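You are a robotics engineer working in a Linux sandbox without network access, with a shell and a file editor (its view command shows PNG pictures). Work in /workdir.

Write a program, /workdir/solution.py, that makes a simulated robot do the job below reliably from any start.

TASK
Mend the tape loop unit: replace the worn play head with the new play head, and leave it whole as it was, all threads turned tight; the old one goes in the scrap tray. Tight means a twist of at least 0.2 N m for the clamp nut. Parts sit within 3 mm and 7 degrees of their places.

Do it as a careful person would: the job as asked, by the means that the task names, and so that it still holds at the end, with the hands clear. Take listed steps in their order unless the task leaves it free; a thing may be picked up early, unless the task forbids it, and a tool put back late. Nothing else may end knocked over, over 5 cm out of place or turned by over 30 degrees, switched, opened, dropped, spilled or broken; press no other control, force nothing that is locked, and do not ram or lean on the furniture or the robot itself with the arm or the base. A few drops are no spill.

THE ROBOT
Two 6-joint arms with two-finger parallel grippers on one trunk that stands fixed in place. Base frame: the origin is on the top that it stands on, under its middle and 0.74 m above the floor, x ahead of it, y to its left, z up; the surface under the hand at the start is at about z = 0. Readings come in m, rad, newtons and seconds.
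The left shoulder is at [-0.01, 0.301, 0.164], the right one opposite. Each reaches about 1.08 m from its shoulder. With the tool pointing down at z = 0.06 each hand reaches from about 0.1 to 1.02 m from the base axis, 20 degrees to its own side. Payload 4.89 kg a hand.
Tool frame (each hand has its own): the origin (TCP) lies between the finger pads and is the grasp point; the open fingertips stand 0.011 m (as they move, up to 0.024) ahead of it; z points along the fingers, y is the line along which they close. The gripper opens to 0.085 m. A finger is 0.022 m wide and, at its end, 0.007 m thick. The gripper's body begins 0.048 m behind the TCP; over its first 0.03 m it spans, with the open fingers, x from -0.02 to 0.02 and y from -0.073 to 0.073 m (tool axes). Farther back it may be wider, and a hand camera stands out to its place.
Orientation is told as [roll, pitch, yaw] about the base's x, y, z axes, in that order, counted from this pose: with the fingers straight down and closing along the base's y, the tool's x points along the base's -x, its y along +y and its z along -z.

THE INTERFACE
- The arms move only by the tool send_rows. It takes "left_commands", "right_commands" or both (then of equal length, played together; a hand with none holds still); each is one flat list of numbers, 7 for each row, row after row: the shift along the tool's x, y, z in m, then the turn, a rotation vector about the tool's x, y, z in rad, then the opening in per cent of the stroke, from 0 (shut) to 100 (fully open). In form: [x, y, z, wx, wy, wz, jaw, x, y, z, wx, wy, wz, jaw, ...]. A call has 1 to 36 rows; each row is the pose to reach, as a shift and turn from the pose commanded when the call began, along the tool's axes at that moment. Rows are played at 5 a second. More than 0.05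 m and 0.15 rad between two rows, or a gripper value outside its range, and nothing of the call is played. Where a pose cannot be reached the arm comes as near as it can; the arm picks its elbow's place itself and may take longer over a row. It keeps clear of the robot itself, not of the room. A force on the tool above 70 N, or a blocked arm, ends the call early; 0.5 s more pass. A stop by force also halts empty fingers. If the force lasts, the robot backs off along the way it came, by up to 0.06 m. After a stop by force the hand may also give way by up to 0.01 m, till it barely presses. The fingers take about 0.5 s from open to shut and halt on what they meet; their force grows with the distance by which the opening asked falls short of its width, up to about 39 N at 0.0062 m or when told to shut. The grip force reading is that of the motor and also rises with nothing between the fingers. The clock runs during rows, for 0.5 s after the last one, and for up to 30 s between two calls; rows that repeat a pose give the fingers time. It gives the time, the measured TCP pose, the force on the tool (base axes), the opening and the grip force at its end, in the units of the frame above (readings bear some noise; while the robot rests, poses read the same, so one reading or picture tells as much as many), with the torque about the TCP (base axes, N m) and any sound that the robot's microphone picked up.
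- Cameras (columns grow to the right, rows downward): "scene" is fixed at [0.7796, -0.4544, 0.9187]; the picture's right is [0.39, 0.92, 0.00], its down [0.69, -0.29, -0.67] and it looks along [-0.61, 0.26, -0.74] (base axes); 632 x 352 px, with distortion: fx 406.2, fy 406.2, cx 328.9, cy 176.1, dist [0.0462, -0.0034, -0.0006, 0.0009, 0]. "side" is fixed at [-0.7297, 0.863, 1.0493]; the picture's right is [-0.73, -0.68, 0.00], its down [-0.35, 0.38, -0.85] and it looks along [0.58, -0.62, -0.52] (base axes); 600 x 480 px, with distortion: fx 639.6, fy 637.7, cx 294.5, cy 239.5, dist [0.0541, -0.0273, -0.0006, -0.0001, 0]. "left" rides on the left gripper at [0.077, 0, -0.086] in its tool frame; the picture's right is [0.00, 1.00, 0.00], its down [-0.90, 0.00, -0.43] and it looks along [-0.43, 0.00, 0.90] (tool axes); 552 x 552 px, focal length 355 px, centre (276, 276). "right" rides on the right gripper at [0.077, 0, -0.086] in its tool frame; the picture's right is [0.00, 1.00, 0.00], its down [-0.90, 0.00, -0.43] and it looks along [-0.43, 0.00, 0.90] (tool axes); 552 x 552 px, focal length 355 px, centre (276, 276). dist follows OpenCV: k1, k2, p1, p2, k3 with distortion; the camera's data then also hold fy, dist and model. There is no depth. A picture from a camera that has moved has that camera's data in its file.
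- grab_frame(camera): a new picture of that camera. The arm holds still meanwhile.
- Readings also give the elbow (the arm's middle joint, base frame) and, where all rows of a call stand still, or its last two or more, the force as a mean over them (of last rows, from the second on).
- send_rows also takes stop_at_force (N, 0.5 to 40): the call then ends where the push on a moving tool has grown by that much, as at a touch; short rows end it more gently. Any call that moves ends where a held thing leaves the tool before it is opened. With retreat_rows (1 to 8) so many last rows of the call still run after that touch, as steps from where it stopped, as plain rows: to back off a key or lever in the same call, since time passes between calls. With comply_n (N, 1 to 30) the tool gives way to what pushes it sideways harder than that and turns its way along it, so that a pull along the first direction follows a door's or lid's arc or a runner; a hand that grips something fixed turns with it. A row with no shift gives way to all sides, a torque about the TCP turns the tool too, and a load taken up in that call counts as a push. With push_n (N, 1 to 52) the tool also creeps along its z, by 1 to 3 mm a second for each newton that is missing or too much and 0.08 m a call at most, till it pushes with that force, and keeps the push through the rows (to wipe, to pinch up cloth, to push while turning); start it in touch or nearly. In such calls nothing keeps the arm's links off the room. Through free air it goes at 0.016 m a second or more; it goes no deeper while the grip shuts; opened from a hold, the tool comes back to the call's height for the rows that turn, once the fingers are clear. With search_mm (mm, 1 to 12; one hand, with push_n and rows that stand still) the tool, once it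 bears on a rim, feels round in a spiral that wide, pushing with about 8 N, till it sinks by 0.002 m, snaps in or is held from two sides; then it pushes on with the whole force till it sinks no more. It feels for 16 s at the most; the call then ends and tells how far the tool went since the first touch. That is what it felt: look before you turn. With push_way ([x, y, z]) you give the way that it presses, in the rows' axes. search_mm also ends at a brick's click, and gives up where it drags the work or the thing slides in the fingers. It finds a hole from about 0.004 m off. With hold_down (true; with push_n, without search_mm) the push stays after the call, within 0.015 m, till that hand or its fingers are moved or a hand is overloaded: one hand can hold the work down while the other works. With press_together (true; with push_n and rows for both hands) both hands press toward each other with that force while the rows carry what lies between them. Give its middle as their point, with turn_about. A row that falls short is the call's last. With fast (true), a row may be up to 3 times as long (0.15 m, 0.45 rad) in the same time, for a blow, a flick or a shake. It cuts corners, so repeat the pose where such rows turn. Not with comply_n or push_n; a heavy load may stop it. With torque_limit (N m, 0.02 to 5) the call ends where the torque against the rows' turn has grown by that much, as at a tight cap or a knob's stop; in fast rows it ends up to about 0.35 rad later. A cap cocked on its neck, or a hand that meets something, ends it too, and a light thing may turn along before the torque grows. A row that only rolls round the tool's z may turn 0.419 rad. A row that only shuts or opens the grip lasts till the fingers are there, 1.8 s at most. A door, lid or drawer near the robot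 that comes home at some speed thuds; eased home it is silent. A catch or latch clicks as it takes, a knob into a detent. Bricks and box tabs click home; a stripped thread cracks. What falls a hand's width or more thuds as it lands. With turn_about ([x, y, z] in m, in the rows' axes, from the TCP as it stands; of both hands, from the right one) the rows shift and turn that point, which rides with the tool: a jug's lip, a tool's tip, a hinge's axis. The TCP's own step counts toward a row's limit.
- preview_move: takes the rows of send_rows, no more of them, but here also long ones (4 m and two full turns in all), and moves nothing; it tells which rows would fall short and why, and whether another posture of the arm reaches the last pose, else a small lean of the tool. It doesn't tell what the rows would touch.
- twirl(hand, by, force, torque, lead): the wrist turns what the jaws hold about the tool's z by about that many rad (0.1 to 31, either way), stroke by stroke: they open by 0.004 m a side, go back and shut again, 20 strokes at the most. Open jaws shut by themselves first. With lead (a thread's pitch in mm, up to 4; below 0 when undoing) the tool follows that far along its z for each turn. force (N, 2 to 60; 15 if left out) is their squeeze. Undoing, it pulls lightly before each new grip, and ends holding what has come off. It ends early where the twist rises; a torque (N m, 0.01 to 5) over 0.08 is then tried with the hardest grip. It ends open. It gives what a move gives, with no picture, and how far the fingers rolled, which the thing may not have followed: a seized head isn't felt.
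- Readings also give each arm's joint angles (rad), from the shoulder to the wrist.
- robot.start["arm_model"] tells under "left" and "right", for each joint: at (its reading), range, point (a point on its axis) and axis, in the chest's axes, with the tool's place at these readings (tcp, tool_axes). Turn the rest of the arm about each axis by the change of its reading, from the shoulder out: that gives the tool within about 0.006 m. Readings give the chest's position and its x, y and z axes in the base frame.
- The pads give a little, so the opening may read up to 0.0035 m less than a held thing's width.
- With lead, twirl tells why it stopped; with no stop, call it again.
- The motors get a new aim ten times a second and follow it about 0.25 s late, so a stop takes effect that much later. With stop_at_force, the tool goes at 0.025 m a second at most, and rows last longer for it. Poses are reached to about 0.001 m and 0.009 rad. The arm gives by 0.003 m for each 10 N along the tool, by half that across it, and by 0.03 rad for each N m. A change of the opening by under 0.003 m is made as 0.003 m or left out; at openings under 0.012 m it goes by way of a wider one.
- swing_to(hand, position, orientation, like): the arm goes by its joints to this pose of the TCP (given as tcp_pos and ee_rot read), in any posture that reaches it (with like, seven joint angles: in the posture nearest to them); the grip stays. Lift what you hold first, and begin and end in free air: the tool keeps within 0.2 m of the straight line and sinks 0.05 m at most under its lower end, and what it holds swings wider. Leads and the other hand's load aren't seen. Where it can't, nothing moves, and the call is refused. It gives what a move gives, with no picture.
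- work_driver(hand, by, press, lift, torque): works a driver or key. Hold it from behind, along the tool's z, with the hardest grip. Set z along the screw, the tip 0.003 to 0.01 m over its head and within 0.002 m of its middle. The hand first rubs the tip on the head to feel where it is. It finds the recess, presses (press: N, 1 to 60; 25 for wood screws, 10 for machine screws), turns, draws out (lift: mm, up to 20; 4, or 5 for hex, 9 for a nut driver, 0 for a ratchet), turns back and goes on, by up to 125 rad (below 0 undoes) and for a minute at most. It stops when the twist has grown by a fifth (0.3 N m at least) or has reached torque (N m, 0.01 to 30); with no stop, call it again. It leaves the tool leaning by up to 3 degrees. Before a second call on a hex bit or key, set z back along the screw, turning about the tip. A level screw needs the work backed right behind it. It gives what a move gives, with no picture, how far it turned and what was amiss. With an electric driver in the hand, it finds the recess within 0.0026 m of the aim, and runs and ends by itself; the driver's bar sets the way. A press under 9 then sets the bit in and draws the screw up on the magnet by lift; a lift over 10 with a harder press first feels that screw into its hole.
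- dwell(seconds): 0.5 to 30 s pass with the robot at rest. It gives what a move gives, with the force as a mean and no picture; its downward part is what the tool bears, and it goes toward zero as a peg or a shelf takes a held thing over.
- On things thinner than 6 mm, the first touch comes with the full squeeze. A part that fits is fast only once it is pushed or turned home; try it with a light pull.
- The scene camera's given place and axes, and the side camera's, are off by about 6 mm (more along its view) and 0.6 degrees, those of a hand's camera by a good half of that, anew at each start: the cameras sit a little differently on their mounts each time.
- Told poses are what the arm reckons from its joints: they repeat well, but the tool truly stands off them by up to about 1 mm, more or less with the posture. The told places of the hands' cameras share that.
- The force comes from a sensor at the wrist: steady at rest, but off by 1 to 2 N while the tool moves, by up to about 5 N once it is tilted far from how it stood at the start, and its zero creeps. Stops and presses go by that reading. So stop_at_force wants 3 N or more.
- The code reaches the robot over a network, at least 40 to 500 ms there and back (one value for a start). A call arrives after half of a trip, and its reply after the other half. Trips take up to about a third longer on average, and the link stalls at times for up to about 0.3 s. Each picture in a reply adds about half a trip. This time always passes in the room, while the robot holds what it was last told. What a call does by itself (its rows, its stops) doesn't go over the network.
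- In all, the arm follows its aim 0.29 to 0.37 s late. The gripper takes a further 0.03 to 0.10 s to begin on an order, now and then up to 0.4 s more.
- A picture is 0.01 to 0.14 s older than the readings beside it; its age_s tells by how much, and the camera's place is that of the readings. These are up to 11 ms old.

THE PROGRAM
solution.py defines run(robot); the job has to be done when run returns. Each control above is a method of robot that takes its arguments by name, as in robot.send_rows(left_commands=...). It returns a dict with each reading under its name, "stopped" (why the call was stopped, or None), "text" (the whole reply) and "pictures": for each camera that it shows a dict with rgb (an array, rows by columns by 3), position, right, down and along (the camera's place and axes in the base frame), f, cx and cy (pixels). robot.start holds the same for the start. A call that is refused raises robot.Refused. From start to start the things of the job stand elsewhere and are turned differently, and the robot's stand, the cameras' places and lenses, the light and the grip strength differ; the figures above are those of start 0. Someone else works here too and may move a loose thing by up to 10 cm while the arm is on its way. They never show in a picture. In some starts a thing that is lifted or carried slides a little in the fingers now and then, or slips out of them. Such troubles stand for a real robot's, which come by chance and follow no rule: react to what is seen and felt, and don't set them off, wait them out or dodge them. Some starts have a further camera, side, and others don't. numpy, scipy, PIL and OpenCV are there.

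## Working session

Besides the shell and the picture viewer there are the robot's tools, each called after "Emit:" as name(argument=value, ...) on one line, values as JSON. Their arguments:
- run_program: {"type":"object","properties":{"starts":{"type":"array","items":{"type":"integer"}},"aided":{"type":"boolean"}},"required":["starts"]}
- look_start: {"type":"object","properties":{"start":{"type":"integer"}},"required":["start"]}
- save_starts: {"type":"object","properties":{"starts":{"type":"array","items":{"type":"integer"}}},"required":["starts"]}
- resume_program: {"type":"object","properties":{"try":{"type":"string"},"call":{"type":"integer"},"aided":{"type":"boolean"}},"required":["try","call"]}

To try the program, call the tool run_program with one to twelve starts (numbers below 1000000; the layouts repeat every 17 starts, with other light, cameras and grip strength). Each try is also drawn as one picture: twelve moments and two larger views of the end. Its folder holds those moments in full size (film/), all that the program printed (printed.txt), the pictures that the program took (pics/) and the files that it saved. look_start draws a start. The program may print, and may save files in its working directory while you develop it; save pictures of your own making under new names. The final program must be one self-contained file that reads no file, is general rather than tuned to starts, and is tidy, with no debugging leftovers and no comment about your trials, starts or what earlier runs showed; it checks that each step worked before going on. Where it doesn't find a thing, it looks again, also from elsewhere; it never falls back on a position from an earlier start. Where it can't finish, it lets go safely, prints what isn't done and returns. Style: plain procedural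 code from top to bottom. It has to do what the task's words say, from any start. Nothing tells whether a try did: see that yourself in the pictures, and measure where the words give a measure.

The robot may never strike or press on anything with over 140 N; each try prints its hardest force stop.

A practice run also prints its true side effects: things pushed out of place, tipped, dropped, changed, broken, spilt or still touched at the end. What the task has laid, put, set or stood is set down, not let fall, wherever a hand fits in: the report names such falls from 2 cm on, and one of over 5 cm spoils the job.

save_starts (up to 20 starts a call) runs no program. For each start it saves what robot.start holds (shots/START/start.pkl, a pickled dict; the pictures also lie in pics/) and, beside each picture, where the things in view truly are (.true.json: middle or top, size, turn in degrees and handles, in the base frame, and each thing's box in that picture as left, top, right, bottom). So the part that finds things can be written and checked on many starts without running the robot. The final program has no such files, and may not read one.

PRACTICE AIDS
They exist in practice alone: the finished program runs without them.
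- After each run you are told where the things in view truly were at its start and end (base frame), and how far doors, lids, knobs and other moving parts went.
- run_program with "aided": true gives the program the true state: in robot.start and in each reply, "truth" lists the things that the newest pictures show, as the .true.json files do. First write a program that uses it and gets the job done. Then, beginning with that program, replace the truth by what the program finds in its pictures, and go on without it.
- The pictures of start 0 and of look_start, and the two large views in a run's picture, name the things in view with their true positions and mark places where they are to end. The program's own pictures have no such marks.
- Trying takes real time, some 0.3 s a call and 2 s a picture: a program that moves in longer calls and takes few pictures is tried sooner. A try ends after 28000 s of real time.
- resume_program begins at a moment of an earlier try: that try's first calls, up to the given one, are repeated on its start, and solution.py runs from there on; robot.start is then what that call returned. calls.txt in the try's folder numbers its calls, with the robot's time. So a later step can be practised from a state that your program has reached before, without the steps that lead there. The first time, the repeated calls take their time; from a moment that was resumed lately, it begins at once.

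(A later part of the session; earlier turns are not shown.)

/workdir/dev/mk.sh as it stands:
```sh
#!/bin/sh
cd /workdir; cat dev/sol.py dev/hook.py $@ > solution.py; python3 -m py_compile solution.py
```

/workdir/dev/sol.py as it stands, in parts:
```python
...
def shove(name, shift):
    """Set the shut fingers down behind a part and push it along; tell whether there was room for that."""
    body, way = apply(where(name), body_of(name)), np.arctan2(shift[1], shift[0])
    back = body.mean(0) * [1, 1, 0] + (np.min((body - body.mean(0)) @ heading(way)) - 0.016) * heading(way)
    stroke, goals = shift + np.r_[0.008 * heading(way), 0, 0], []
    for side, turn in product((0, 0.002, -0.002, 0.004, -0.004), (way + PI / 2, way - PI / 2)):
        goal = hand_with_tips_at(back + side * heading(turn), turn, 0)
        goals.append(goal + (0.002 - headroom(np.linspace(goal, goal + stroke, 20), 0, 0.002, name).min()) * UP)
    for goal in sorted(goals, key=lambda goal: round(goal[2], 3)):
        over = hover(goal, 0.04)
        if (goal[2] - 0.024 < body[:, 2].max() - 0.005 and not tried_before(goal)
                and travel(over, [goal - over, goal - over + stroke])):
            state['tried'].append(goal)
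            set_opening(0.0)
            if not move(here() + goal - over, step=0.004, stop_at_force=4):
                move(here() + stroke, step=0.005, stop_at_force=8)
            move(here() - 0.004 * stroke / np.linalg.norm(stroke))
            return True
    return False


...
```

```bash
cd /workdir; grep -v "PIC\|survey\|compare<\|look_at" runs/045_start225/log.txt | cut -c1-210 | head -130
```

```text
778 t1478 _run_code<_run_module_as_main 0 {'seconds': 0.5} [208.6, 77.6, 226.5] [0.1, 1.65] F [-0.1, 0.6, -0.9] T -0.02 w 85.1  
==== STEP remove shield t 1478.2
   OUTLINE shield r 0.2 q 4.48 [230.0, 134.0, 86.0] tilt 7 ERR [-2.0, -1.0, 2.0] tilt 29 4.3s
   FIND shield r 0.032 q 0.00 shield [0.0, 0.0, 0.0] -0.0 ERR [-232.0, -135.0] -6.0 tilt 29 0.2s
813 t1539 travel<shove<slide_clear 16  [238.1, 68.8, 178.2] [0.0, 0.08] F [-0.5, 0.8, -0.6] T -0.01 w 85.1  
814 t1540 set_opening<shove<slide_clear 1  [238.0, 68.8, 178.0] [0.0, 0.08] F [-0.6, 0.7, -0.6] T -0.01 w 0.0  
815 t1545 move<shove<slide_clear 20 {'stop_at_force': 4} [237.6, 68.4, 102.1] [0.0, 0.08] F [-0.7, 1.1, -0.7] T 0.0 w 0.0  
   !!MOVED head shield [0.232, 0.135, 0.084] -84.0 29 -> [0.229, 0.166, 0.084] -83.0 29
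816 t1547 move<shove<slide_clear 26 {'stop_at_force': 8} [235.0, 99.3, 102.6] [0.0, 0.08] F [-1.1, 0.2, -0.9] T -0.02 w 0.0  stopped in row 9 (left hand): the force on the tool changed by as much as was asked; 
817 t1548 move<shove<slide_clear 1  [235.5, 95.9, 101.9] [0.0, 0.08] F [-0.5, 0.4, -1.0] T -0.02 w 0.0  
818 t1551 move<rise<slide_clear 8  [235.5, 95.4, 177.6] [0.0, 0.08] F [-0.4, 0.6, -1.2] T -0.02 w 0.0  
   OUTLINE shield r 0.2 q 5.75 [227.0, 165.0, 86.0] tilt 7  4.4s
   FIND shield r 0.032 q 0.00 shield [0.0, 0.0, 0.0] -0.0 ERR [-229.0, -166.0] -7.0 tilt 29 0.2s
853 t1614 travel<shove<slide_clear 16  [235.8, 100.2, 177.3] [-0.0, 0.07] F [-0.7, 0.5, -1.1] T -0.02 w 84.8  
854 t1616 set_opening<shove<slide_clear 1  [235.8, 100.3, 177.2] [-0.0, 0.07] F [-0.8, 0.2, -1.0] T -0.01 w 0.0  
855 t1621 move<shove<slide_clear 20 {'stop_at_force': 4} [235.9, 100.6, 102.2] [-0.0, 0.07] F [-0.7, 0.4, -0.5] T 0.0 w 0.0  
   !!MOVED head shield [0.229, 0.166, 0.084] -83.0 29 -> [0.224, 0.201, 0.084] -80.0 29
856 t1624 move<shove<slide_clear 18 {'stop_at_force': 8} [233.3, 136.5, 101.9] [-0.0, 0.07] F [-0.1, 0.5, -1.0] T -0.02 w 0.0  stopped in row 10 (left hand): the force on the tool changed by as much as was aske
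857 t1625 move<shove<slide_clear 1  [233.2, 131.6, 101.9] [0.0, 0.08] F [-0.6, 0.6, -0.8] T -0.02 w 0.0  
858 t1627 move<rise<slide_clear 8  [233.3, 131.7, 177.6] [0.0, 0.07] F [-0.8, 0.5, -1.2] T -0.02 w 0.0  
   OUTLINE shield r 0.2 q 5.47 [221.0, 200.0, 84.0] tilt 5  4.1s
   FIND shield r 0.032 q 0.00 shield [0.0, 0.0, 0.0] -0.0 ERR [-224.0, -201.0] -10.0 tilt 29 0.1s
893 t1689 travel<drag<slide_clear 4  [225.3, 173.1, 178.5] [0.0, -1.4] F [-0.4, 0.4, -0.8] T -0.02 w 85.1  
894 t1691 set_opening<drag<slide_clear 1  [225.3, 173.1, 178.4] [0.0, -1.4] F [-0.3, 0.7, -0.7] T -0.02 w 0.0  
895 t1696 move<drag<slide_clear 28 {'stop_at_force': 4} [226.2, 172.9, 116.9] [0.0, -1.4] F [-0.3, 0.7, -0.4] T -0.01 w 0.0  stopped in row 23 (left hand): the force on the tool changed by as much as was asked;
896 t1700 drag<slide_clear<approach 11 {'push_n': 5, 'push_way': [-0.003999989333341867, -0.0009999918333453413, 0.9999915000147084], 'stop_at_force': 15} [254.0, 204.8, 104.2] [0.0, -1.4] F [-0.5, 0.6, -0.2] T
897 t1702 move<rise<slide_clear 8  [253.7, 205.1, 178.4] [-0.0, -1.4] F [-0.3, 0.4, -1.2] T -0.01 w 0.0  
   OUTLINE shield r 0.2 q 5.55 [221.0, 200.0, 84.0] tilt 4  3.9s
   FIND shield r 0.032 q 0.00 shield [0.0, 0.0, 0.0] -0.0 ERR [-224.0, -201.0] -10.0 tilt 29 0.1s
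932 t1767 travel<shove<slide_clear 16  [218.1, 265.4, 177.6] [0.0, 0.07] F [0.0, 0.2, -0.8] T -0.02 w 84.8  
933 t1768 set_opening<shove<slide_clear 1  [218.2, 265.4, 177.4] [0.0, 0.08] F [-0.2, 0.2, -0.8] T -0.01 w 0.0  
934 t1773 move<shove<slide_clear 20 {'stop_at_force': 4} [218.5, 265.8, 102.3] [0.0, 0.08] F [-0.8, 0.0, -0.8] T 0.0 w 0.0  
   !!MOVED head shield [0.224, 0.201, 0.084] -80.0 29 -> [0.229, 0.168, 0.084] -81.0 29
935 t1776 move<shove<slide_clear 8 {'stop_at_force': 8} [221.5, 228.2, 102.3] [0.0, 0.08] F [-0.7, 0.7, -1.0] T -0.02 w 0.0  
936 t1777 move<shove<slide_clear 1  [220.8, 231.5, 101.9] [0.0, 0.08] F [-0.6, -0.2, -1.2] T -0.02 w 0.0  
937 t1779 move<rise<slide_clear 8  [220.6, 232.1, 177.6] [0.0, 0.08] F [-0.3, 0.7, -1.8] T -0.02 w 0.0  
   OUTLINE shield r 0.2 q 5.06 [226.0, 167.0, 85.0] tilt 5  3.8s
   FIND shield r 0.032 q 0.00 shield [0.0, 0.0, 0.0] -0.0 ERR [-229.0, -168.0] -9.0 tilt 29 0.1s
972 t1842 travel<shove<slide_clear 16  [235.0, 101.3, 178.0] [0.0, -3.06] F [-0.3, 0.4, -1.9] T -0.01 w 84.8  
973 t1843 set_opening<shove<slide_clear 1  [235.0, 101.3, 178.0] [0.0, -3.06] F [-0.4, 0.2, -1.5] T -0.01 w 0.0  
974 t1848 move<shove<slide_clear 20 {'stop_at_force': 4} [235.5, 101.5, 102.3] [0.0, -3.06] F [-0.3, 0.4, -0.8] T 0.01 w 0.0  
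   !!MOVED head shield [0.229, 0.168, 0.084] -81.0 29 -> [0.224, 0.25, 0.079] -83.0 4
975 t1853 move<shove<slide_clear 18 {'stop_at_force': 8} [228.1, 189.4, 102.0] [0.0, -3.06] F [0.0, 0.0, -1.1] T -0.01 w 0.0  
976 t1854 move<shove<slide_clear 1  [229.1, 185.2, 101.9] [0.0, -3.06] F [-0.5, 0.8, -1.5] T 0.0 w 0.0  
977 t1856 move<rise<slide_clear 8  [228.3, 185.9, 178.8] [0.0, -3.06] F [-0.5, 0.3, -1.8] T -0.02 w 0.0  
   OUTLINE shield r 0.2 q 4.36 [221.0, 249.0, 79.0] tilt 3  3.5s
   FIND shield r 0.032 q 0.00 shield [0.0, 0.0, 0.0] -0.0 ERR [-224.0, -250.0] -7.0 tilt 4 0.2s
1012 preview:  row 3, 4, 5 (row 3: the arm would meet the robot's body; short by 0.004 
1013 preview:  row 7, 8, 9 (row 7: the arm would meet the robot's body; short by 0.006 
1014 preview:  row 9, 10, 11 (row 9: the arm would meet the robot's body; short by 0.00
1015 preview:  row 27, 28, 29 (row 27: the arm would meet the robot's body; short by 0.
1016 preview:  row 27, 28, 29 (row 27: the arm would meet the robot's body; short by 0.
1017 preview:  row 27, 28, 29 (row 27: the arm would meet the robot's body; short by 0.
1019 t1920 travel<go_over<approach 4  [216.5, 281.5, 150.6] [0.35, -1.45] F [0.2, 0.2, -1.7] T -0.01 w 85.1  
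1020 t1921 move<line_up<grasp 2  [216.6, 281.5, 150.4] [0.35, -1.45] F [0.1, 0.1, -1.6] T -0.01 w 45.1  
1021 t1924 move<grasp<take 11 {'stop_at_force': 6} [217.3, 281.5, 100.5] [0.35, -1.45] F [0.0, 0.1, -1.1] T 0.0 w 45.1  
1022 t1926 set_opening<grasp<take 1  [217.2, 281.6, 100.4] [0.35, -1.44] F [-0.1, 0.5, -1.2] T -0.01 w 29.1  
1023 t1928 move<take<approach 9 {'stop_at_force': 12} [216.9, 281.9, 125.2] [0.35, -1.44] F [0.1, 0.5, -2.4] T -0.01 w 29.1 IH [1.0, 2.0, -0.0] y2 t4 
1024 t1931 move<rise<take 10  [217.2, 282.0, 184.7] [0.35, -1.44] F [0.3, 0.4, -2.6] T 0.0 w 29.1 IH [1.0, 2.0, 0.0] y2 t4 
1026 t1940 travel<bring_over<lay_down 36  [386.5, 498.4, 54.2] [0.36, -0.78] F [0.0, 0.1, -1.8] T 0.02 w 29.1 IH [-0.0, 1.0, -0.0] y1 t4 
1027 t1942 move<line_up<lower_onto 2  [386.5, 498.4, 54.3] [0.36, -0.78] F [0.3, 0.5, -1.9] T 0.04 w 29.1 IH [0.0, 1.0, -1.0] y1 t4 
1028 t1944 move<lower_onto<lay_down 18 {'stop_at_force': 4} [387.4, 499.0, 29.3] [0.36, -0.79] F [0.8, -0.2, -1.0] T 0.03 w 29.1 IH [0.0, 2.0, -1.0] y1 t4 stopped in row 11 (left hand): the force on the tool ch
1029 t1946 set_opening<release<lay_down 1  [387.3, 499.0, 29.2] [0.36, -0.79] F [0.6, 0.0, -1.0] T 0.04 w 43.2  
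1030 t1947 move<rise<release 3  [386.7, 498.7, 59.7] [0.36, -0.79] F [0.5, 0.1, -1.5] T 0.01 w 43.2  
   FIND shield r 0.13 q 0.98 shield [410.5, 475.1, 0.0] -44.0 ERR [-1.5, -1.9] 0.0 tilt 0 0.2s
1038 t1959 travel<go_over<approach 16  [410.2, 474.9, 75.4] [0.0, -0.76] F [-0.4, 0.4, -0.9] T 0.0 w 85.1  
   FIND shield r 0.11 q 0.95 shield [410.5, 475.5, 0.0] -44.5 ERR [-1.5, -1.5] -0.5 tilt 0 0.1s
1040 t1960 move<line_up<lies_upside_down 2  [410.2, 475.1, 75.4] [0.0, -0.78] F [-0.2, 0.5, -1.1] T 0.0 w 0.0  
1041 t1964 move<lies_upside_down<lies_upside_down 16 {'stop_at_force': 3} [410.7, 475.3, 34.2] [0.0, -0.78] F [-0.6, 0.0, 0.4] T -0.02 w 0.0  stopped in row 16 (left hand): the force on the tool changed by as m
1042 t1966 move<rise<lies_upside_down 4  [409.9, 475.8, 69.9] [0.0, -0.78] F [-0.1, 0.1, -1.4] T -0.02 w 0.0  
   PROBE shield False/t0
1044 t1969 travel<go_over<approach 4  [410.3, 475.7, 75.1] [-0.0, -0.78] F [-0.4, 0.0, -1.5] T -0.03 w 85.1  
   FIND shield r 0.11 q 0.92 shield [410.8, 475.3, 0.0] -44.5 ERR [-1.2, -1.7] -0.5 tilt 0 0.1s
==== END t 1968.7 mount [-0.9, -1.2, -4.4, -1.9, 4.6, 3.4]
```

```bash
cd /workdir/dev; sed -i 's/step=0.005, stop_at_force=8)/step=0.005, stop_at_force=10)/' sol.py; grep -c "stop_at_force=10" sol.py; cat drop.py drop2.py drop3.py; cat sum.sh rec.sh
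```

```text
1

# ---- emulated drops (dev only)
_rng=np.random.default_rng()
_DR={'plan':None}
_rows_for=rows_for
def _over_unit(hand,m=0.02):
    p=between(state['things']['unit'],hand_pose(hand))[:3,3]
    return abs(p[0])<.15+m and -.078-m<p[1]<.102+m
_play=play
def play(hands,**options):
    pl=_DR['plan']
    if pl and state['held'] and state['held'][0]==pl[0] and pl[0] not in state['seated'] and not options and len(hands)>1:
        k=pl[1](hands)
        if k is not None:
            _DR['plan']=None; L('   DROP',pl[0],'at',_r(between(state['things']['unit'],hand_pose(hands[k]))[:3,3],d=0))
            lo=max(0,k-30)
            if lo: _play(hands[:lo])
            part=hands[lo:k+3]; part+= [part[-1]]*3
            cmd=_rows_for(part); rows=np.array(cmd['left_commands']).reshape(-1,7); rows[k-lo:,6]=min(100,100*(float(reading('grip_width'))+.008)/STROKE)
            state['reply']=state['robot'].send_rows(left_commands=rows.ravel().tolist()); state['aim']=measured()
            state['opening']=0.0; _play([here()]); L('   DROP FAILED'); return _play(hands[k+2:] or hands[-1:])
    return _play(hands,**options)
def drop_at_lift(z0):
    def f(hands):
        ks=[k for k,h in enumerate(hands) if h[2]>z0()+0.036]
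        return ks[0] if ks else None
    return f
def drop_on_way(sel):
    def f(hands):
        if np.ptp(np.array(hands)[:,:2],axis=0).max()<0.03: return None
        ks=[k for k,h in enumerate(hands) if sel(h)]
        return int(_rng.choice(ks)) if ks else None
    return f
_grasp=grasp
def grasp(name,grip,opening):
    _grasp(name,grip,opening); _DR['z0']=measured()[2,3]

# ---- random emulated drops in the real job (dev only)
_PLAN={'cover':(.6,.45),'nut':(.45,.11),'bar':(.5,.35),'shield':(.6,.11),'head':(.6,.4)}
_grasp2=grasp; _retry2=retry
def retry(step,*a,**k):
    _DR['armed']=True; return _retry2(step,*a,**k)
def grasp(name,grip,opening):
    _grasp2(name,grip,opening); _DR['plan']=None
    p,length=_PLAN[kind_of(name)]
    if _DR.get('armed') and _rng.random()<p and shape_of(name)==kind_of(name):
        _DR['armed']=False; z0=measured()[2,3]
        left=[0.035 if _rng.random()<.12 else _rng.uniform(.035,length)]
        def when(hands):
            d=np.cumsum(np.linalg.norm(np.diff(np.array([here()]+list(hands))[:,:3],axis=0),axis=1))
            if d[-1]<left[0]: left[0]-=d[-1]; return None
            return int(np.argmax(d>=left[0]))
        _DR['plan']=(name,when)
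_release2=release
def release(pose):
    _DR['plan']=None; _release2(pose)
_PLAN.update({'cover':(.15,.45),'nut':(.75,.11),'bar':(.2,.35),'shield':(.3,.11),'head':(.2,.4)})
#!/bin/sh
# sum.sh runnumber
for d in /workdir/runs/$1_start*; do echo "--- $(basename $d) $(grep '==== END' $d/log.txt | cut -c10-18)"; grep -E "####|MOVED|thud|crack" $d/log.txt | sed -e 's/Trying again, as//' -e 's/, / /g' -e 's/ F \[.*heard/ heard/' | cut -c1-${2:-120} | uniq -c | head -${3:-8}; done
#!/bin/sh
# rec.sh run : one line per recovery event
for d in /workdir/runs/$1_start$2*; do echo "--- $(basename $d) $(grep '==== END' $d/log.txt | cut -c10-18)"; awk '
/DROP/{printf "\n%s %s:", $2 $3, substr($0,index($0,"["))}
/OUTLINE/{q=substr($0,index($0," q ")+3,4); e=index($0,"ERR"); printf " O%s%s", q, e?substr($0,e+3,index(substr($0,e)," tilt")+5):""}
/FIND .* r 0.(0[1-4][0-9]*|13|2|5) /&&on{s=substr($0,index($0," r ")+3); printf " F%s", substr(s,1,index(s,"[")-2)}
/OUTLINE/{on=1} /==== STEP/{on=0}
/drag_clear.*push_n/{printf " DRAG"}
/PROBE/{printf " P:%s", $3}
/release<lay_down/&&on&&/set_opening/{printf " LAY"}
/####/&&!/slipped/{printf " #%s", substr($0,23,42)}
/Traceback/{printf " CRASH"}
END{print ""}' $d/log.txt | sed -e 's/\.0\b//g;s/, / /g;s/ tilt / t/g;s/ q / /g' | cut -c1-${3:-230} | grep -v "^$"; done
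```

```bash
cd /workdir; echo "_PLAN.update({'cover':(.1,.45),'nut':(.15,.11),'bar':(.5,.15),'shield':(.95,.11),'head':(.3,.15)})" > dev/drop4.py; sh dev/mk.sh dev/drop.py dev/drop2.py dev/drop4.py
```

```text
(no output)
```

Emit:
run_program(starts=[233,234,235,236,237,238,239,240], aided=true)

```text
start 233: the program ran to its end; ended at 1509 s after 794 calls; force stops 0; side effects: none; picture: runs/046_start233/film.png
truly, at the start (base frame, m): tape loop unit middle [0.225, 0.099, 0.066], turned -94.0 degrees; new play head middle [0.216, 0.437, 0.027], turned 150.0 degrees; head cover middle [0.213, 0.1, 0.105], turned -94.0 degrees; echo scrap top [0.227, -0.184, 0.004], turned -89.0 degrees; echo leaflet middle [0.517, 0.029, 0.133], turned -98.0 degrees; purple mini lead middle [0.395, 0.607, 0.011]; purple mini plug middle [0.548, 0.607, 0.014], turned -90.0 degrees; red mini lead middle [0.395, 0.639, 0.011]; red mini plug middle [0.548, 0.639, 0.014], turned -90.0 degrees; spare head pad middle [0.231, 0.417, 0.006], turned -69.0 degrees; left lead board middle [0.395, 0.655, 0.004], turned -90.0 degrees; green mini lead middle [0.395, 0.671, 0.011]; green mini plug middle [0.548, 0.671, 0.014], turned -90.0 degrees; purple mini plug middle [0.242, 0.607, 0.014], turned 90.0 degrees; orange mini lead middle [0.395, 0.703, 0.011]; orange mini plug middle [0.548, 0.703, 0.014], turned -90.0 degrees
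truly, at the end (base frame, m): tape loop unit middle [0.224, 0.099, 0.066], turned -94.0 degrees; erase head middle [0.215, 0.136, 0.091], turned -93.0 degrees; record head middle [0.212, 0.1, 0.091], turned -94.0 degrees; new play head middle [0.337, 0.321, 0.009], turned 127.0 degrees; head shield middle [0.288, 0.095, 0.087], turned -82.0 degrees; clamp bar middle [0.455, 0.34, 0.005], turned 45.0 degrees; clamp nut middle [0.283, 0.173, 0.088], turned -150.0 degrees; clamp nut middle [0.273, 0.018, 0.088], turned -121.0 degrees; head cover middle [0.38, 0.49, 0.033], turned 0.0 degrees; worn play head middle [0.224, -0.186, 0.013], turned 92.0 degrees; echo scrap top [0.227, -0.185, 0.004], turned -89.0 degrees; spare head pad middle [0.231, 0.417, 0.006], turned -69.0 degrees
Stopped, as the fingers did not close on the new head, time after time. Not done: fit the new head; fit the sh

start 234: the program ran to its end; ended at 1805 s after 878 calls; force stops 0; side effects: none; picture: runs/046_start234/film.png
truly, at the start (base frame, m): tape loop unit middle [0.161, 0.075, 0.066], turned -85.0 degrees; new play head middle [0.2, 0.312, 0.027], turned -49.0 degrees; head cover middle [0.149, 0.074, 0.105], turned -85.0 degrees; echo scrap top [0.235, -0.214, 0.004], turned -69.0 degrees; purple mini plug middle [0.549, 0.557, 0.014], turned -90.0 degrees; echo leaflet middle [0.464, 0.12, 0.133], turned -99.0 degrees; red mini plug middle [0.549, 0.589, 0.014], turned -90.0 degrees; green mini plug middle [0.549, 0.621, 0.014], turned -90.0 degrees; purple mini lead middle [0.395, 0.557, 0.011]; red mini lead middle [0.395, 0.589, 0.011]; orange mini plug middle [0.549, 0.653, 0.014], turned -90.0 degrees; left lead board middle [0.395,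 0.605, 0.004], turned -90.0 degrees; green mini lead middle [0.395, 0.621, 0.011]; orange mini lead middle [0.395, 0.653, 0.011]; spare head pad middle [0.23, 0.34, 0.006], turned -90.0 degrees
truly, at the end (base frame, m): tape loop unit middle [0.161, 0.075, 0.066], turned -85.0 degrees; head cover middle [0.149, 0.074, 0.105], turned -85.0 degrees; worn play head middle [0.229, -0.216, 0.019], turned 111.0 degrees; echo scrap top [0.235, -0.215, 0.004], turned -69.0 degrees; echo leaflet middle [0.464, 0.12, 0.133], turned -99.0 degrees; spare head pad middle [0.23, 0.34, 0.006], turned -90.0 degrees

start 235: the program ran to its end; ended at 1730 s after 901 calls; force stops 0; side effects: none; picture: runs/046_start235/film.png
truly, at the start (base frame, m): tape loop unit middle [0.184, 0.076, 0.066], turned -103.0 degrees; new play head middle [0.244, 0.344, 0.015], turned -164.0 degrees; head cover middle [0.172, 0.079, 0.105], turned -103.0 degrees; echo scrap top [0.236, -0.191, 0.004], turned -123.0 degrees; echo leaflet middle [0.495, 0.074, 0.133], turned -96.0 degrees; purple mini plug middle [0.548, 0.607, 0.014], turned -90.0 degrees; red mini plug middle [0.548, 0.639, 0.014], turned -90.0 degrees; purple mini lead middle [0.395, 0.607, 0.011]; red kids t-shirt middle [0.452, -0.418, 0.044], its own corners (two of the hem, then the upper outer ends) [[0.446, -0.358, 0.01], [0.46, -0.419, 0.006], [0.349, -0.461, 0.005], [0.534, -0.371, 0.005]], the middle of its top edge [0.422, -0.463, 0.009], 16% lying open; green mini plug middle [0.548, 0.671, 0.014], turned -90.0 degrees; merch bin middle [0.44, -0.413, 0.043], turned -90.0 degrees; red mini lead middle [0.395, 0.639, 0.011]; spare head pad middle [0.238, 0.391, 0.006], turned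 -93.0 degrees
truly, at the end (base frame, m): tape loop unit middle [0.184, 0.076, 0.066], turned -103.0 degrees; new play head middle [0.164, 0.043, 0.091], turned -103.0 degrees; head cover middle [0.172, 0.079, 0.105], turned -103.0 degrees; worn play head middle [0.239, -0.192, 0.013], turned -29.0 degrees; echo scrap top [0.236, -0.191, 0.004], turned -123.0 degrees; spare head pad middle [0.237, 0.391, 0.006], turned -93.0 degrees; echo leaflet middle [0.495, 0.074, 0.133], turned -96.0 degrees

start 236: the program ran to its end; ended at 1047 s after 614 calls; force stops 0; side effects: none; picture: runs/046_start236/film.png
truly, at the start (base frame, m): tape loop unit middle [0.225, 0.116, 0.066], turned -79.0 degrees; new play head middle [0.261, 0.415, 0.009], turned 97.0 degrees; head cover middle [0.213, 0.113, 0.105], turned -79.0 degrees; echo scrap top [0.264, -0.169, 0.004], turned -92.0 degrees; echo leaflet middle [0.506, 0.101, 0.133], turned -90.0 degrees; purple mini plug middle [0.549, 0.607, 0.014], turned -90.0 degrees; red mini plug middle [0.549, 0.639, 0.014], turned -90.0 degrees; green mini plug middle [0.549, 0.671, 0.014], turned -90.0 degrees; purple mini lead middle [0.395, 0.607, 0.011]; orange mini plug middle [0.549, 0.703, 0.014], turned -90.0 degrees; red mini lead middle [0.395, 0.639, 0.011]; green mini lead middle [0.395, 0.671, 0.011]
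truly, at the end (base frame, m): 
Stopped, as the fingers did not close on the shield, time after time. Not done: fit the shield; fit the bar; l

start 237: the program ran to its end; ended at 1568 s after 1022 calls; force stops 0; side effects: none; picture: runs/046_start237/film.png
truly, at the start (base frame, m): tape loop unit middle [0.214, 0.049, 0.066], turned -90.0 degrees; new play head middle [0.283, 0.32, 0.009], turned 80.0 degrees; head cover middle [0.202, 0.048, 0.105], turned -90.0 degrees; echo scrap top [0.225, -0.268, 0.004], turned -110.0 degrees; echo leaflet middle [0.488, 0.035, 0.133], turned -107.0 degrees; red kids t-shirt middle [0.452, -0.518, 0.044], its own corners (two of the hem, then the upper outer ends) [[0.446, -0.458, 0.01], [0.46, -0.519, 0.006], [0.349, -0.561, 0.005], [0.534, -0.471, 0.005]], the middle of its top edge [0.422, -0.563, 0.009], 16% lying open; scrap tray middle [0.225, -0.268, 0.011], turned -110.0 degrees
truly, at the end (base frame, m): tape loop unit middle [0.214, 0.049, 0.066], turned -90.0 degrees; erase head middle [0.202, 0.084, 0.091], turned -90.0 degrees; record head middle [0.202, 0.048, 0.091], turned -90.0 degrees; new play head middle [0.202, 0.012, 0.091], turned -90.0 degrees; head shield middle [0.265, 0.048, 0.087], turned -90.0 degrees; clamp bar middle [0.334, 0.4, 0.005], turned 0.0 degrees; clamp nut middle [0.365, 0.235, 0.007], turned 152.0 degrees; clamp nut middle [0.269, -0.03, 0.088], turned -120.0 degrees; head cover middle [0.53, 0.386, 0.033], turned -45.0 degrees; worn play head middle [0.221, -0.266, 0.015], turned -110.0 degrees; echo scrap top [0.225, -0.268, 0.004], turned -110.0 degrees; spare head pad middle [0.224, 0.33, 0.006], turned -99.0 degrees; purple mini lead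 middle [0.395, 0.507, 0.011]
Stopped, as the fingers met something on their way to the shield, time after time. Not done: fit the shield; f

start 238: the program ran to its end; ended at 1432 s after 788 calls; force stops 0; side effects: none; picture: runs/046_start238/film.png
truly, at the start (base frame, m): tape loop unit middle [0.196, -0.108, 0.066], turned -86.0 degrees; new play head middle [0.16, 0.183, 0.011], turned -86.0 degrees; head cover middle [0.184, -0.109, 0.105], turned -86.0 degrees; echo scrap top [0.24, -0.363, 0.004], turned -89.0 degrees; echo leaflet middle [0.463, -0.039, 0.133], turned -94.0 degrees; red kids t-shirt middle [0.452, -0.618, 0.044], its own corners (two of the hem, then the upper outer ends) [[0.446, -0.558, 0.01], [0.46, -0.619, 0.006], [0.349, -0.661, 0.005], [0.534, -0.571, 0.005]], the middle of its top edge [0.422, -0.663, 0.009], 16% lying open; merch bin middle [0.44, -0.613, 0.043], turned -90.0 degrees
truly, at the end (base frame, m): tape loop unit middle [0.196, -0.108, 0.066], turned -86.0 degrees; new play head middle [0.186, -0.145, 0.091], turned -86.0 degrees; head cover middle [0.184, -0.109, 0.105], turned 95.0 degrees; worn play head middle [0.238, -0.364, 0.019], turned -89.0 degrees; echo scrap top [0.24, -0.363, 0.004], turned -89.0 degrees; purple mini lead middle [0.395, 0.407, 0.011]; red mini lead middle [0.395, 0.439, 0.011]; purple mini plug middle [0.242, 0.407, 0.014], turned 90.0 degrees; green mini lead middle [0.395, 0.471, 0.011]; left lead board middle [0.395, 0.455, 0.004], turned -90.0 degrees; red mini plug middle [0.242, 0.439, 0.014], turned 90.0 degrees; green mini plug middle [0.242, 0.471, 0.014], turned 90.0 degrees; orange mini lead middle [0.395, 0.503, 0.011]

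start 239: the program ran to its end; ended at 1821 s after 1173 calls; force stops 0; side effects: none; picture: runs/046_start239/film.png
truly, at the start (base frame, m): tape loop unit middle [0.216, 0.124, 0.066], turned -90.0 degrees; new play head middle [0.219, 0.33, 0.009], turned 7.0 degrees; head cover middle [0.204, 0.124, 0.105], turned -90.0 degrees; echo scrap top [0.205, -0.172, 0.004], turned -63.0 degrees; echo leaflet middle [0.469, 0.101, 0.133], turned -80.0 degrees; purple mini plug middle [0.549, 0.607, 0.014], turned -90.0 degrees; purple mini lead middle [0.395, 0.607, 0.011]; red mini plug middle [0.549, 0.639, 0.014], turned -90.0 degrees; red mini lead middle [0.395, 0.639, 0.011]; green mini plug middle [0.549, 0.671, 0.014], turned -90.0 degrees; left lead board middle [0.395, 0.655, 0.004], turned -90.0 degrees; green mini lead middle [0.395, 0.671, 0.011]; orange mini plug middle [0.549, 0.703, 0.014], turned -90.0 degrees; orange mini lead middle [0.395, 0.703, 0.011]
truly, at the end (base frame, m): tape loop unit middle [0.216, 0.124, 0.066], turned -90.0 degrees; head cover middle [0.204, 0.124, 0.105], turned -89.0 degrees; worn play head middle [0.205, -0.174, 0.019], turned -153.0 degrees; echo scrap top [0.206, -0.172, 0.004], turned -63.0 degrees; echo leaflet middle [0.469, 0.101, 0.133], turned -80.0 degrees; spare head pad middle [0.216, 0.392, 0.006], turned -86.0 degrees

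start 240: the program ran to its end; ended at 1762 s after 1041 calls; force stops 0; side effects: none; picture: runs/046_start240/film.png
truly, at the start (base frame, m): tape loop unit middle [0.177, 0.099, 0.066], turned -92.0 degrees; new play head middle [0.196, 0.325, 0.027], turned -113.0 degrees; head cover middle [0.165, 0.099, 0.105], turned -92.0 degrees; echo scrap top [0.158, -0.247, 0.004], turned -104.0 degrees; echo leaflet middle [0.44, -0.031, 0.133], turned -77.0 degrees; purple mini plug middle [0.499, 0.557, 0.014], turned -90.0 degrees; red mini plug middle [0.499, 0.589, 0.014], turned -90.0 degrees; green mini plug middle [0.499, 0.621, 0.014], turned -90.0 degrees; orange mini plug middle [0.499, 0.653, 0.014], turned -90.0 degrees; purple mini lead middle [0.345, 0.557, 0.011]; red mini lead middle [0.345, 0.589, 0.011]; green mini lead middle [0.345, 0.621, 0.011]; left lead board middle [0.345, 0.605, 0.004], turned -90.0 degrees; orange mini lead middle [0.345, 0.653, 0.011]; purple mini plug middle [0.192, 0.557, 0.014], turned 90.0 degrees; red mini plug middle [0.192, 0.589, 0.014], turned 90.0 degrees
truly, at the end (base frame, m): tape loop unit middle [0.177, 0.099, 0.066], turned -92.0 degrees; new play head middle [0.164, 0.063, 0.091], turned -92.0 degrees; head cover middle [0.165, 0.099, 0.105], turned -92.0 degrees; worn play head middle [0.157, -0.245, 0.019], turned -104.0 degrees; echo scrap top [0.158, -0.247, 0.004], turned -104.0 degrees
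```

```bash
cd /workdir; sed -i 's|/drag_clear.\*push_n/{printf " DRAG"}|/drag<slide.*push_n/{printf " DRAG"} /shove<.*: 10/{printf " SHOVE"}|' dev/rec.sh; sh dev/rec.sh 046 "" 330
```

```text
--- 046_start233 t 1508.9 
shieldat [-0 44 147]: O4.67 [1 -1 -4] t10  F0.032 0.00 shield SHOVE O4.48 F0.032 0.82 shield P:False/t0
wornhead [47 2 195]: O5.96 [0 -1 -3] t122 F0.019 0.50 head
newhead [-201 86 66]: O4.98 [-69 -253 84] t90  F0.019 0.34 head on its back # the fingers did not close on the new head O3.77 [-69 -253 83] t90  F0.019 0.34 head on its back SHOVE O3.94 [-68 -252 83] t90  F0.019 0.34 head on its back # the fingers did not close on the new head O3.66 [-68 -252 83] t90  F0.019 0.35 head on its bac
--- 046_start234 t 1805.3 
newhead [-247 108 72]: O1.43 [2 2 0] t0 2 F0.019 0.68 head F0.13 0.98 head P:False/t0
shieldat [0 33 147]: O5.29 F0.032 0.00 shield SHOVE O4.45 F0.032 0.40 shield F0.13 0.94 shield P:True/t180 P:False/t0
wornhead [51 37 162]: O4.66 F0.019 0.42 head # a move ended early: out of reach. F0.13 0.71 head F0.13 0.79 head on its back
newhead [-353 276 64]: O-0 [-1 1 3] t0 2 O0.01 [-245 -416 91] t0 2 F0.2 0.98 head P:False/t0
shieldat [-330 271 59]: O1.16 [-2 -5 3] t0 2 F0.032 0.84 shield P:False/t0
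--- 046_start235 t 1729.5 
newhead [-263 89 62]: O2.76 [-68 -176 138] t90  F0.019 0.11 head # the fingers did not close on the new head O1.82 [3 -3 5] t90  F0.019 0.63 head on its side DRAG F0.13 0.68 head on its side F0.13 0.75 head on its back F0.13 0.96 head P:False/t0
shieldat [0 66 135]: O5.68 F0.032 0.77 shield P:False/t0
wornhead [40 23 155]: O2.45 F0.019 0.31 head # the fingers did not close on the worn hea O5.36 F0.019 0.00 head SHOVE O5.20 F0.019 0.46 head on its side
barat [-412 288 100]: O1.43 [-1 -5 5] t0 3 F0.046 0.99 bar P:False/t0
--- 046_start236 t 1047.4 
barat [-75 46 148]: O4.88 [0 -1 5] t177 F0.046 0.00 bar SHOVE O4.71 [0 1 3] t176 F0.046 0.00 bar F0.13 0.98 bar P:False/tNone
shieldat [-0 66 135]: O6.00 F0.032 0.79 shield P:False/t0
newhead [-192 184 72]: O1.99 F0.019 0.92 head P:False/tNone
shieldat [-1 55 141]: O-0 O-0 # the fingers did not close on the shield. F0.13 0.94 unit # the fingers did not close on the shield. F0.13 0.94 unit # the fingers did not close on the shield. F0.13 0.93 unit # the fingers did not close on the shield. F0.13 0.93 unit # the fingers did not close on the shield. #fingers did not clos
--- 046_start237 t 1568.2 
 O1.68 [1 0 -1] t0 2 F0.019 0.99 head P:False/t0
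leftnut [-97 53 140]: O3.18 [1 -0 -4] t0 3 F0.019 0.69 nut P:True/t50 # the fingers did not close on the left nut O2.11 F0.019 0.24 nut # the fingers did not close on the left nut O1.92 F0.019 0.68 nut SHOVE O2.81 F0.019 0.71 nut P:False/t0
wornhead [44 45 158]: O5.08 F0.019 0.32 head on its side
newhead [-207 85 81]: O1.94 [3 1 2] t0 3 F0.019 0.91 head P:False/t0 # the fingers did not close on the new head F0.13 0.98 head
shieldat [-0 50 134]: O-0 [168 -175 93] t0 3 O-0 [-404 306 -71] t0 2 F0.2 0.00 shield F0.5 0.61 shield F0.13 0.77 shield F0.13 0.41 shield O-0 [431 717 -73] t0 2 O-0 [340 -34 77] t0 3 F0.2 0.62 shield F0.13 0.59 shield F0.13 0.54 shield O-0 [-258 634 -72] t0 2 O-0 [162 -216 88] t0 2 F0.2 0.68 shield F0.13 0.56 shield # the finge
--- 046_start238 t 1432.3 
coverat [-270 98 143]: O2.92 [5 1 7] t90  F0.049 0.90 cover on its side P:False/t0
barat [-8 7 172]: O-0 O-0
shieldat [1 61 132]: O5.63 F0.032 0.87 shield P:False/t0
shieldat [0 0 146]: O4.79 F0.032 0.00 shield SHOVE O4.39 F0.032 0.36 shield F0.13 0.71 shield P:True/tNone P:False/t0
--- 046_start239 t 1821.1 
 O0.04 [29 304 13] t90  O-0 [-367 17 9] t90  F0.2 0.52 head # the fingers did not close on the new head F0.13 0.81 head on its side F0.13 0.71 head on its side F0.13 0.98 head
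leftnut [-49 37 166]: O3.04 F0.019 0.83 nut DRAG O2.77 F0.019 0.92 nut DRAG O2.76 F0.019 0.93 nut SHOVE O2.75 F0.019 0.93 nut SHOVE O2.86 F0.019 0.94 nut P:True/t0 P:True/t180 P:False/t0
shieldat [-18 48 141]: O5.08 F0.032 0.37 shield SHOVE O4.52 F0.032 0.00 shield F0.13 0.98 shield P:False/t0
barat [-333 141 40]: O0.59 [0 -3 5] t0 3 O0.73 [0 -2 4] t0 3 F0.046 0.99 bar P:False/t0
--- 046_start240 t 1762.1 
newhead [-269 112 55]: O1.62 [1 1 -3] t0 2 F0.019 0.91 head O2.23 [1 -3 3] t90  F0.019 0.59 head on its side F0.13 0.72 head on its back F0.13 0.98 head P:False/t0
leftnut [-64 62 126]: O4.09 F0.019 0.78 nut P:False/t0 # a move ended early: stopped in row 7 (lef
shieldat [-0 66 122]: O5.36 F0.032 0.84 shield P:False/t0
newhead [-140 146 95]: O2.97 [2 0 -3] t0 3 F0.019 0.66 head P:True/t0 F0.13 0.76 head on its back F0.13 0.98 head P:True/t180 F0.13 0.75 head on its back F0.13 0.98 head P:False/t0
shieldat [-0 33 147]: O4.54 F0.032 0.47 shield SHOVE O4.44 F0.032 0.42 shield F0.13 0.99 shield P:False/t0
barat [-187 131 71]: O2.07 [-4 -3 5] t0 4 F0.046 0.97 bar P:False/t0
```

```bash
cd /workdir/dev; cp sol.py sol_046.py; grep -n "strayed" sol.py; cat t16.py; grep -n "OUTLINE\|DROP\|STEP" ../runs/046_start233/log.txt | sed -n 1,40p | cut -c1-150
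```

```text
690:            state['strayed'].add(name)
963:        state['strayed'].discard(name)
1262:    """From over a part that has strayed, find out whether it has landed the wrong way up."""
1306:        elif upright and landmark in state['strayed']:
1310:                state['strayed'].discard(name)
1553:    if name in state['seated'] or name in state['lost'] | state['strayed']:
1663:        fallen = state['strayed'].intersection(names, INNER)
1684:                 things={}, shapes={}, lost=set(), strayed=set(), wedged=set(), tried=[],
# t16.py run:k [...]  replay the k-th compare of a run; SHOW=1 draws
from tu import *
import sol as M, re
from sol import *
def compares(run):
    out=[]; cur=[]
    for l in open(f'/workdir/runs/{run}/log.txt'):
        m=re.search(r'look<look<compare PIC (\d+)',l)
        if m: cur.append(int(m[1]))
        elif l.startswith('   OUTLINE') and cur: out.append((l[11:].split(' r 0')[0],cur)); cur=[]
    return out
def load_compare(run,k):
    name,pics=compares(run)[k]
    d=pickle.load(open(f'/workdir/runs/{run}/v{pics[0]:03d}.pkl','rb'))
    refs=d['refs']['near pictures']+d['refs']['far pictures']; pairs=[]
    for n in pics:
        h=pickle.load(open(f'/workdir/runs/{run}/v{n:03d}.pkl','rb'))['hand']
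        r=min(refs,key=lambda r:np.linalg.norm(np.r_[r[2][:3]-h[:3],.1*wrap(r[2][3]-h[3])]))
        pairs.append((dict(loadv(M,run,r[0]),places=r[1]),loadv(M,run,n)))
    state['random']=np.random.default_rng(0)
    return name,pairs
TN={'cover':'head cover','nut':'clamp nut','bar':'clamp bar','shield':'head shield'}
def truth(name,views,c):
    tn=TN.get(kind_of(name),name.replace('head','play head'))
    tr=[x for v in views for x in v['truth'] if x['name']==tn]
    return min(tr,key=lambda x:np.linalg.norm(x['centre']-c)) if tr else None
if __name__=='__main__':
  ims=[]
  for a in sys.argv[1:]:
    run,k=a.split(':'); run=run.replace('_','_start')
    for k in (range(len(compares(run))) if k=='*' else [int(k)]):
        name,pairs=load_compare(run,k); views=[v for _,v in pairs]; last=state['things'][name][:3,3]*[1,1,0]
        votes=[changes(v,o,name) for o,v in pairs]; txt=f'{run[:3]}_{run[9:]}:{k} {name}'
        for r in (.15,.45)[:1+int(os.environ.get('WIDE',1))]:
            pose,q=fit_outline(name,views,votes,last,r); c=middle_of(name,pose); t=truth(name,views,c)
            txt+=' | q %.2f tilt %.0f %s %s'%(q,np.degrees(np.arccos(abs(pose[2,2]))),t and ((c-t['centre'])*1000).round(),t and t['tilt'])
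            if r==.15: p0=pose
        print(txt)
        for v,w in zip(views,votes):
            im=np.ascontiguousarray((255*(v['rgb'][:,:,::-1]/255)**.7*(.5+.5*v['free'][...,None])).astype(np.uint8))
            cs,_=cv2.findContours((w>.3).astype(np.uint8),cv2.RETR_LIST,cv2.CHAIN_APPROX_SIMPLE); cv2.drawContours(im,cs,-1,(0,255,0),1)
            for p,col in ((p0,(0,0,255)),(pose,(255,0,0)))[::-1]: cv2.polylines(im,[cv2.convexHull(project(v,apply(p,body_of(name))).clip(-3000,3000).astype(np.int32))],True,col,2)
            ims.append(cv2.resize(im[::-1,::-1],(300,300),interpolation=cv2.INTER_AREA))
  if ims: sheet(ims[:16],4)
1:==== STEP park_right_arm t 0.0
3:==== STEP take_stock t 4.6
38:==== STEP approach new head t 53.3
60:==== STEP remove cover t 95.3
75:==== STEP record_unit t 134.1
92:==== STEP remove left nut t 170.0
130:==== STEP remove right nut t 267.9
168:==== STEP remove bar t 365.0
184:==== STEP record_unit t 400.7
201:==== STEP remove shield t 435.9
211:   DROP shield at [-0.0, 44.0, 147.0]
232:   OUTLINE shield r 0.2 q 4.67 [244.0, 98.0, 80.0] tilt 7 ERR [1.0, -1.0, -4.0] tilt 10 4.4s
264:   OUTLINE shield r 0.2 q 4.48 [234.0, -26.0, 79.0] tilt 9  4.4s
306:==== STEP record_unit t 668.2
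323:==== STEP scrap_worn_head t 707.0
333:   DROP worn head at [47.0, 2.0, 195.0]
355:   OUTLINE worn head r 0.2 q 5.96 [240.0, 79.0, 84.0] tilt 70 ERR [0.0, -1.0, -3.0] tilt 122 3.7s
377:==== STEP refit new head t 824.5
386:   DROP new head at [-201.0, 86.0, 66.0]
407:   OUTLINE new head r 0.2 q 4.98 [268.0, 68.0, 93.0] tilt 58 ERR [-69.0, -253.0, 84.0] tilt 90 3.2s
438:   OUTLINE new head r 0.2 q 3.77 [268.0, 68.0, 92.0] tilt 88 ERR [-69.0, -253.0, 83.0] tilt 90 3.5s
468:   OUTLINE new head r 0.2 q 3.94 [269.0, 69.0, 92.0] tilt 88 ERR [-68.0, -252.0, 83.0] tilt 90 3.5s
499:   OUTLINE new head r 0.2 q 3.66 [269.0, 69.0, 92.0] tilt 90 ERR [-68.0, -252.0, 83.0] tilt 90 3.4s
529:   OUTLINE new head r 0.2 q 3.91 [268.0, 69.0, 94.0] tilt 73 ERR [-69.0, -252.0, 85.0] tilt 90 3.5s
560:   OUTLINE new head r 0.2 q 3.77 [267.0, 69.0, 95.0] tilt 73 ERR [-70.0, -252.0, 86.0] tilt 90 3.4s
590:   OUTLINE new head r 0.2 q 3.98 [268.0, 69.0, 95.0] tilt 71 ERR [-69.0, -252.0, 86.0] tilt 90 3.5s
621:   OUTLINE new head r 0.2 q 3.74 [268.0, 67.0, 92.0] tilt 90 ERR [-69.0, -254.0, 83.0] tilt 90 3.5s
651:   OUTLINE new head r 0.2 q 4.13 [267.0, 69.0, 94.0] tilt 73 ERR [-70.0, -252.0, 85.0] tilt 90 3.6s
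```

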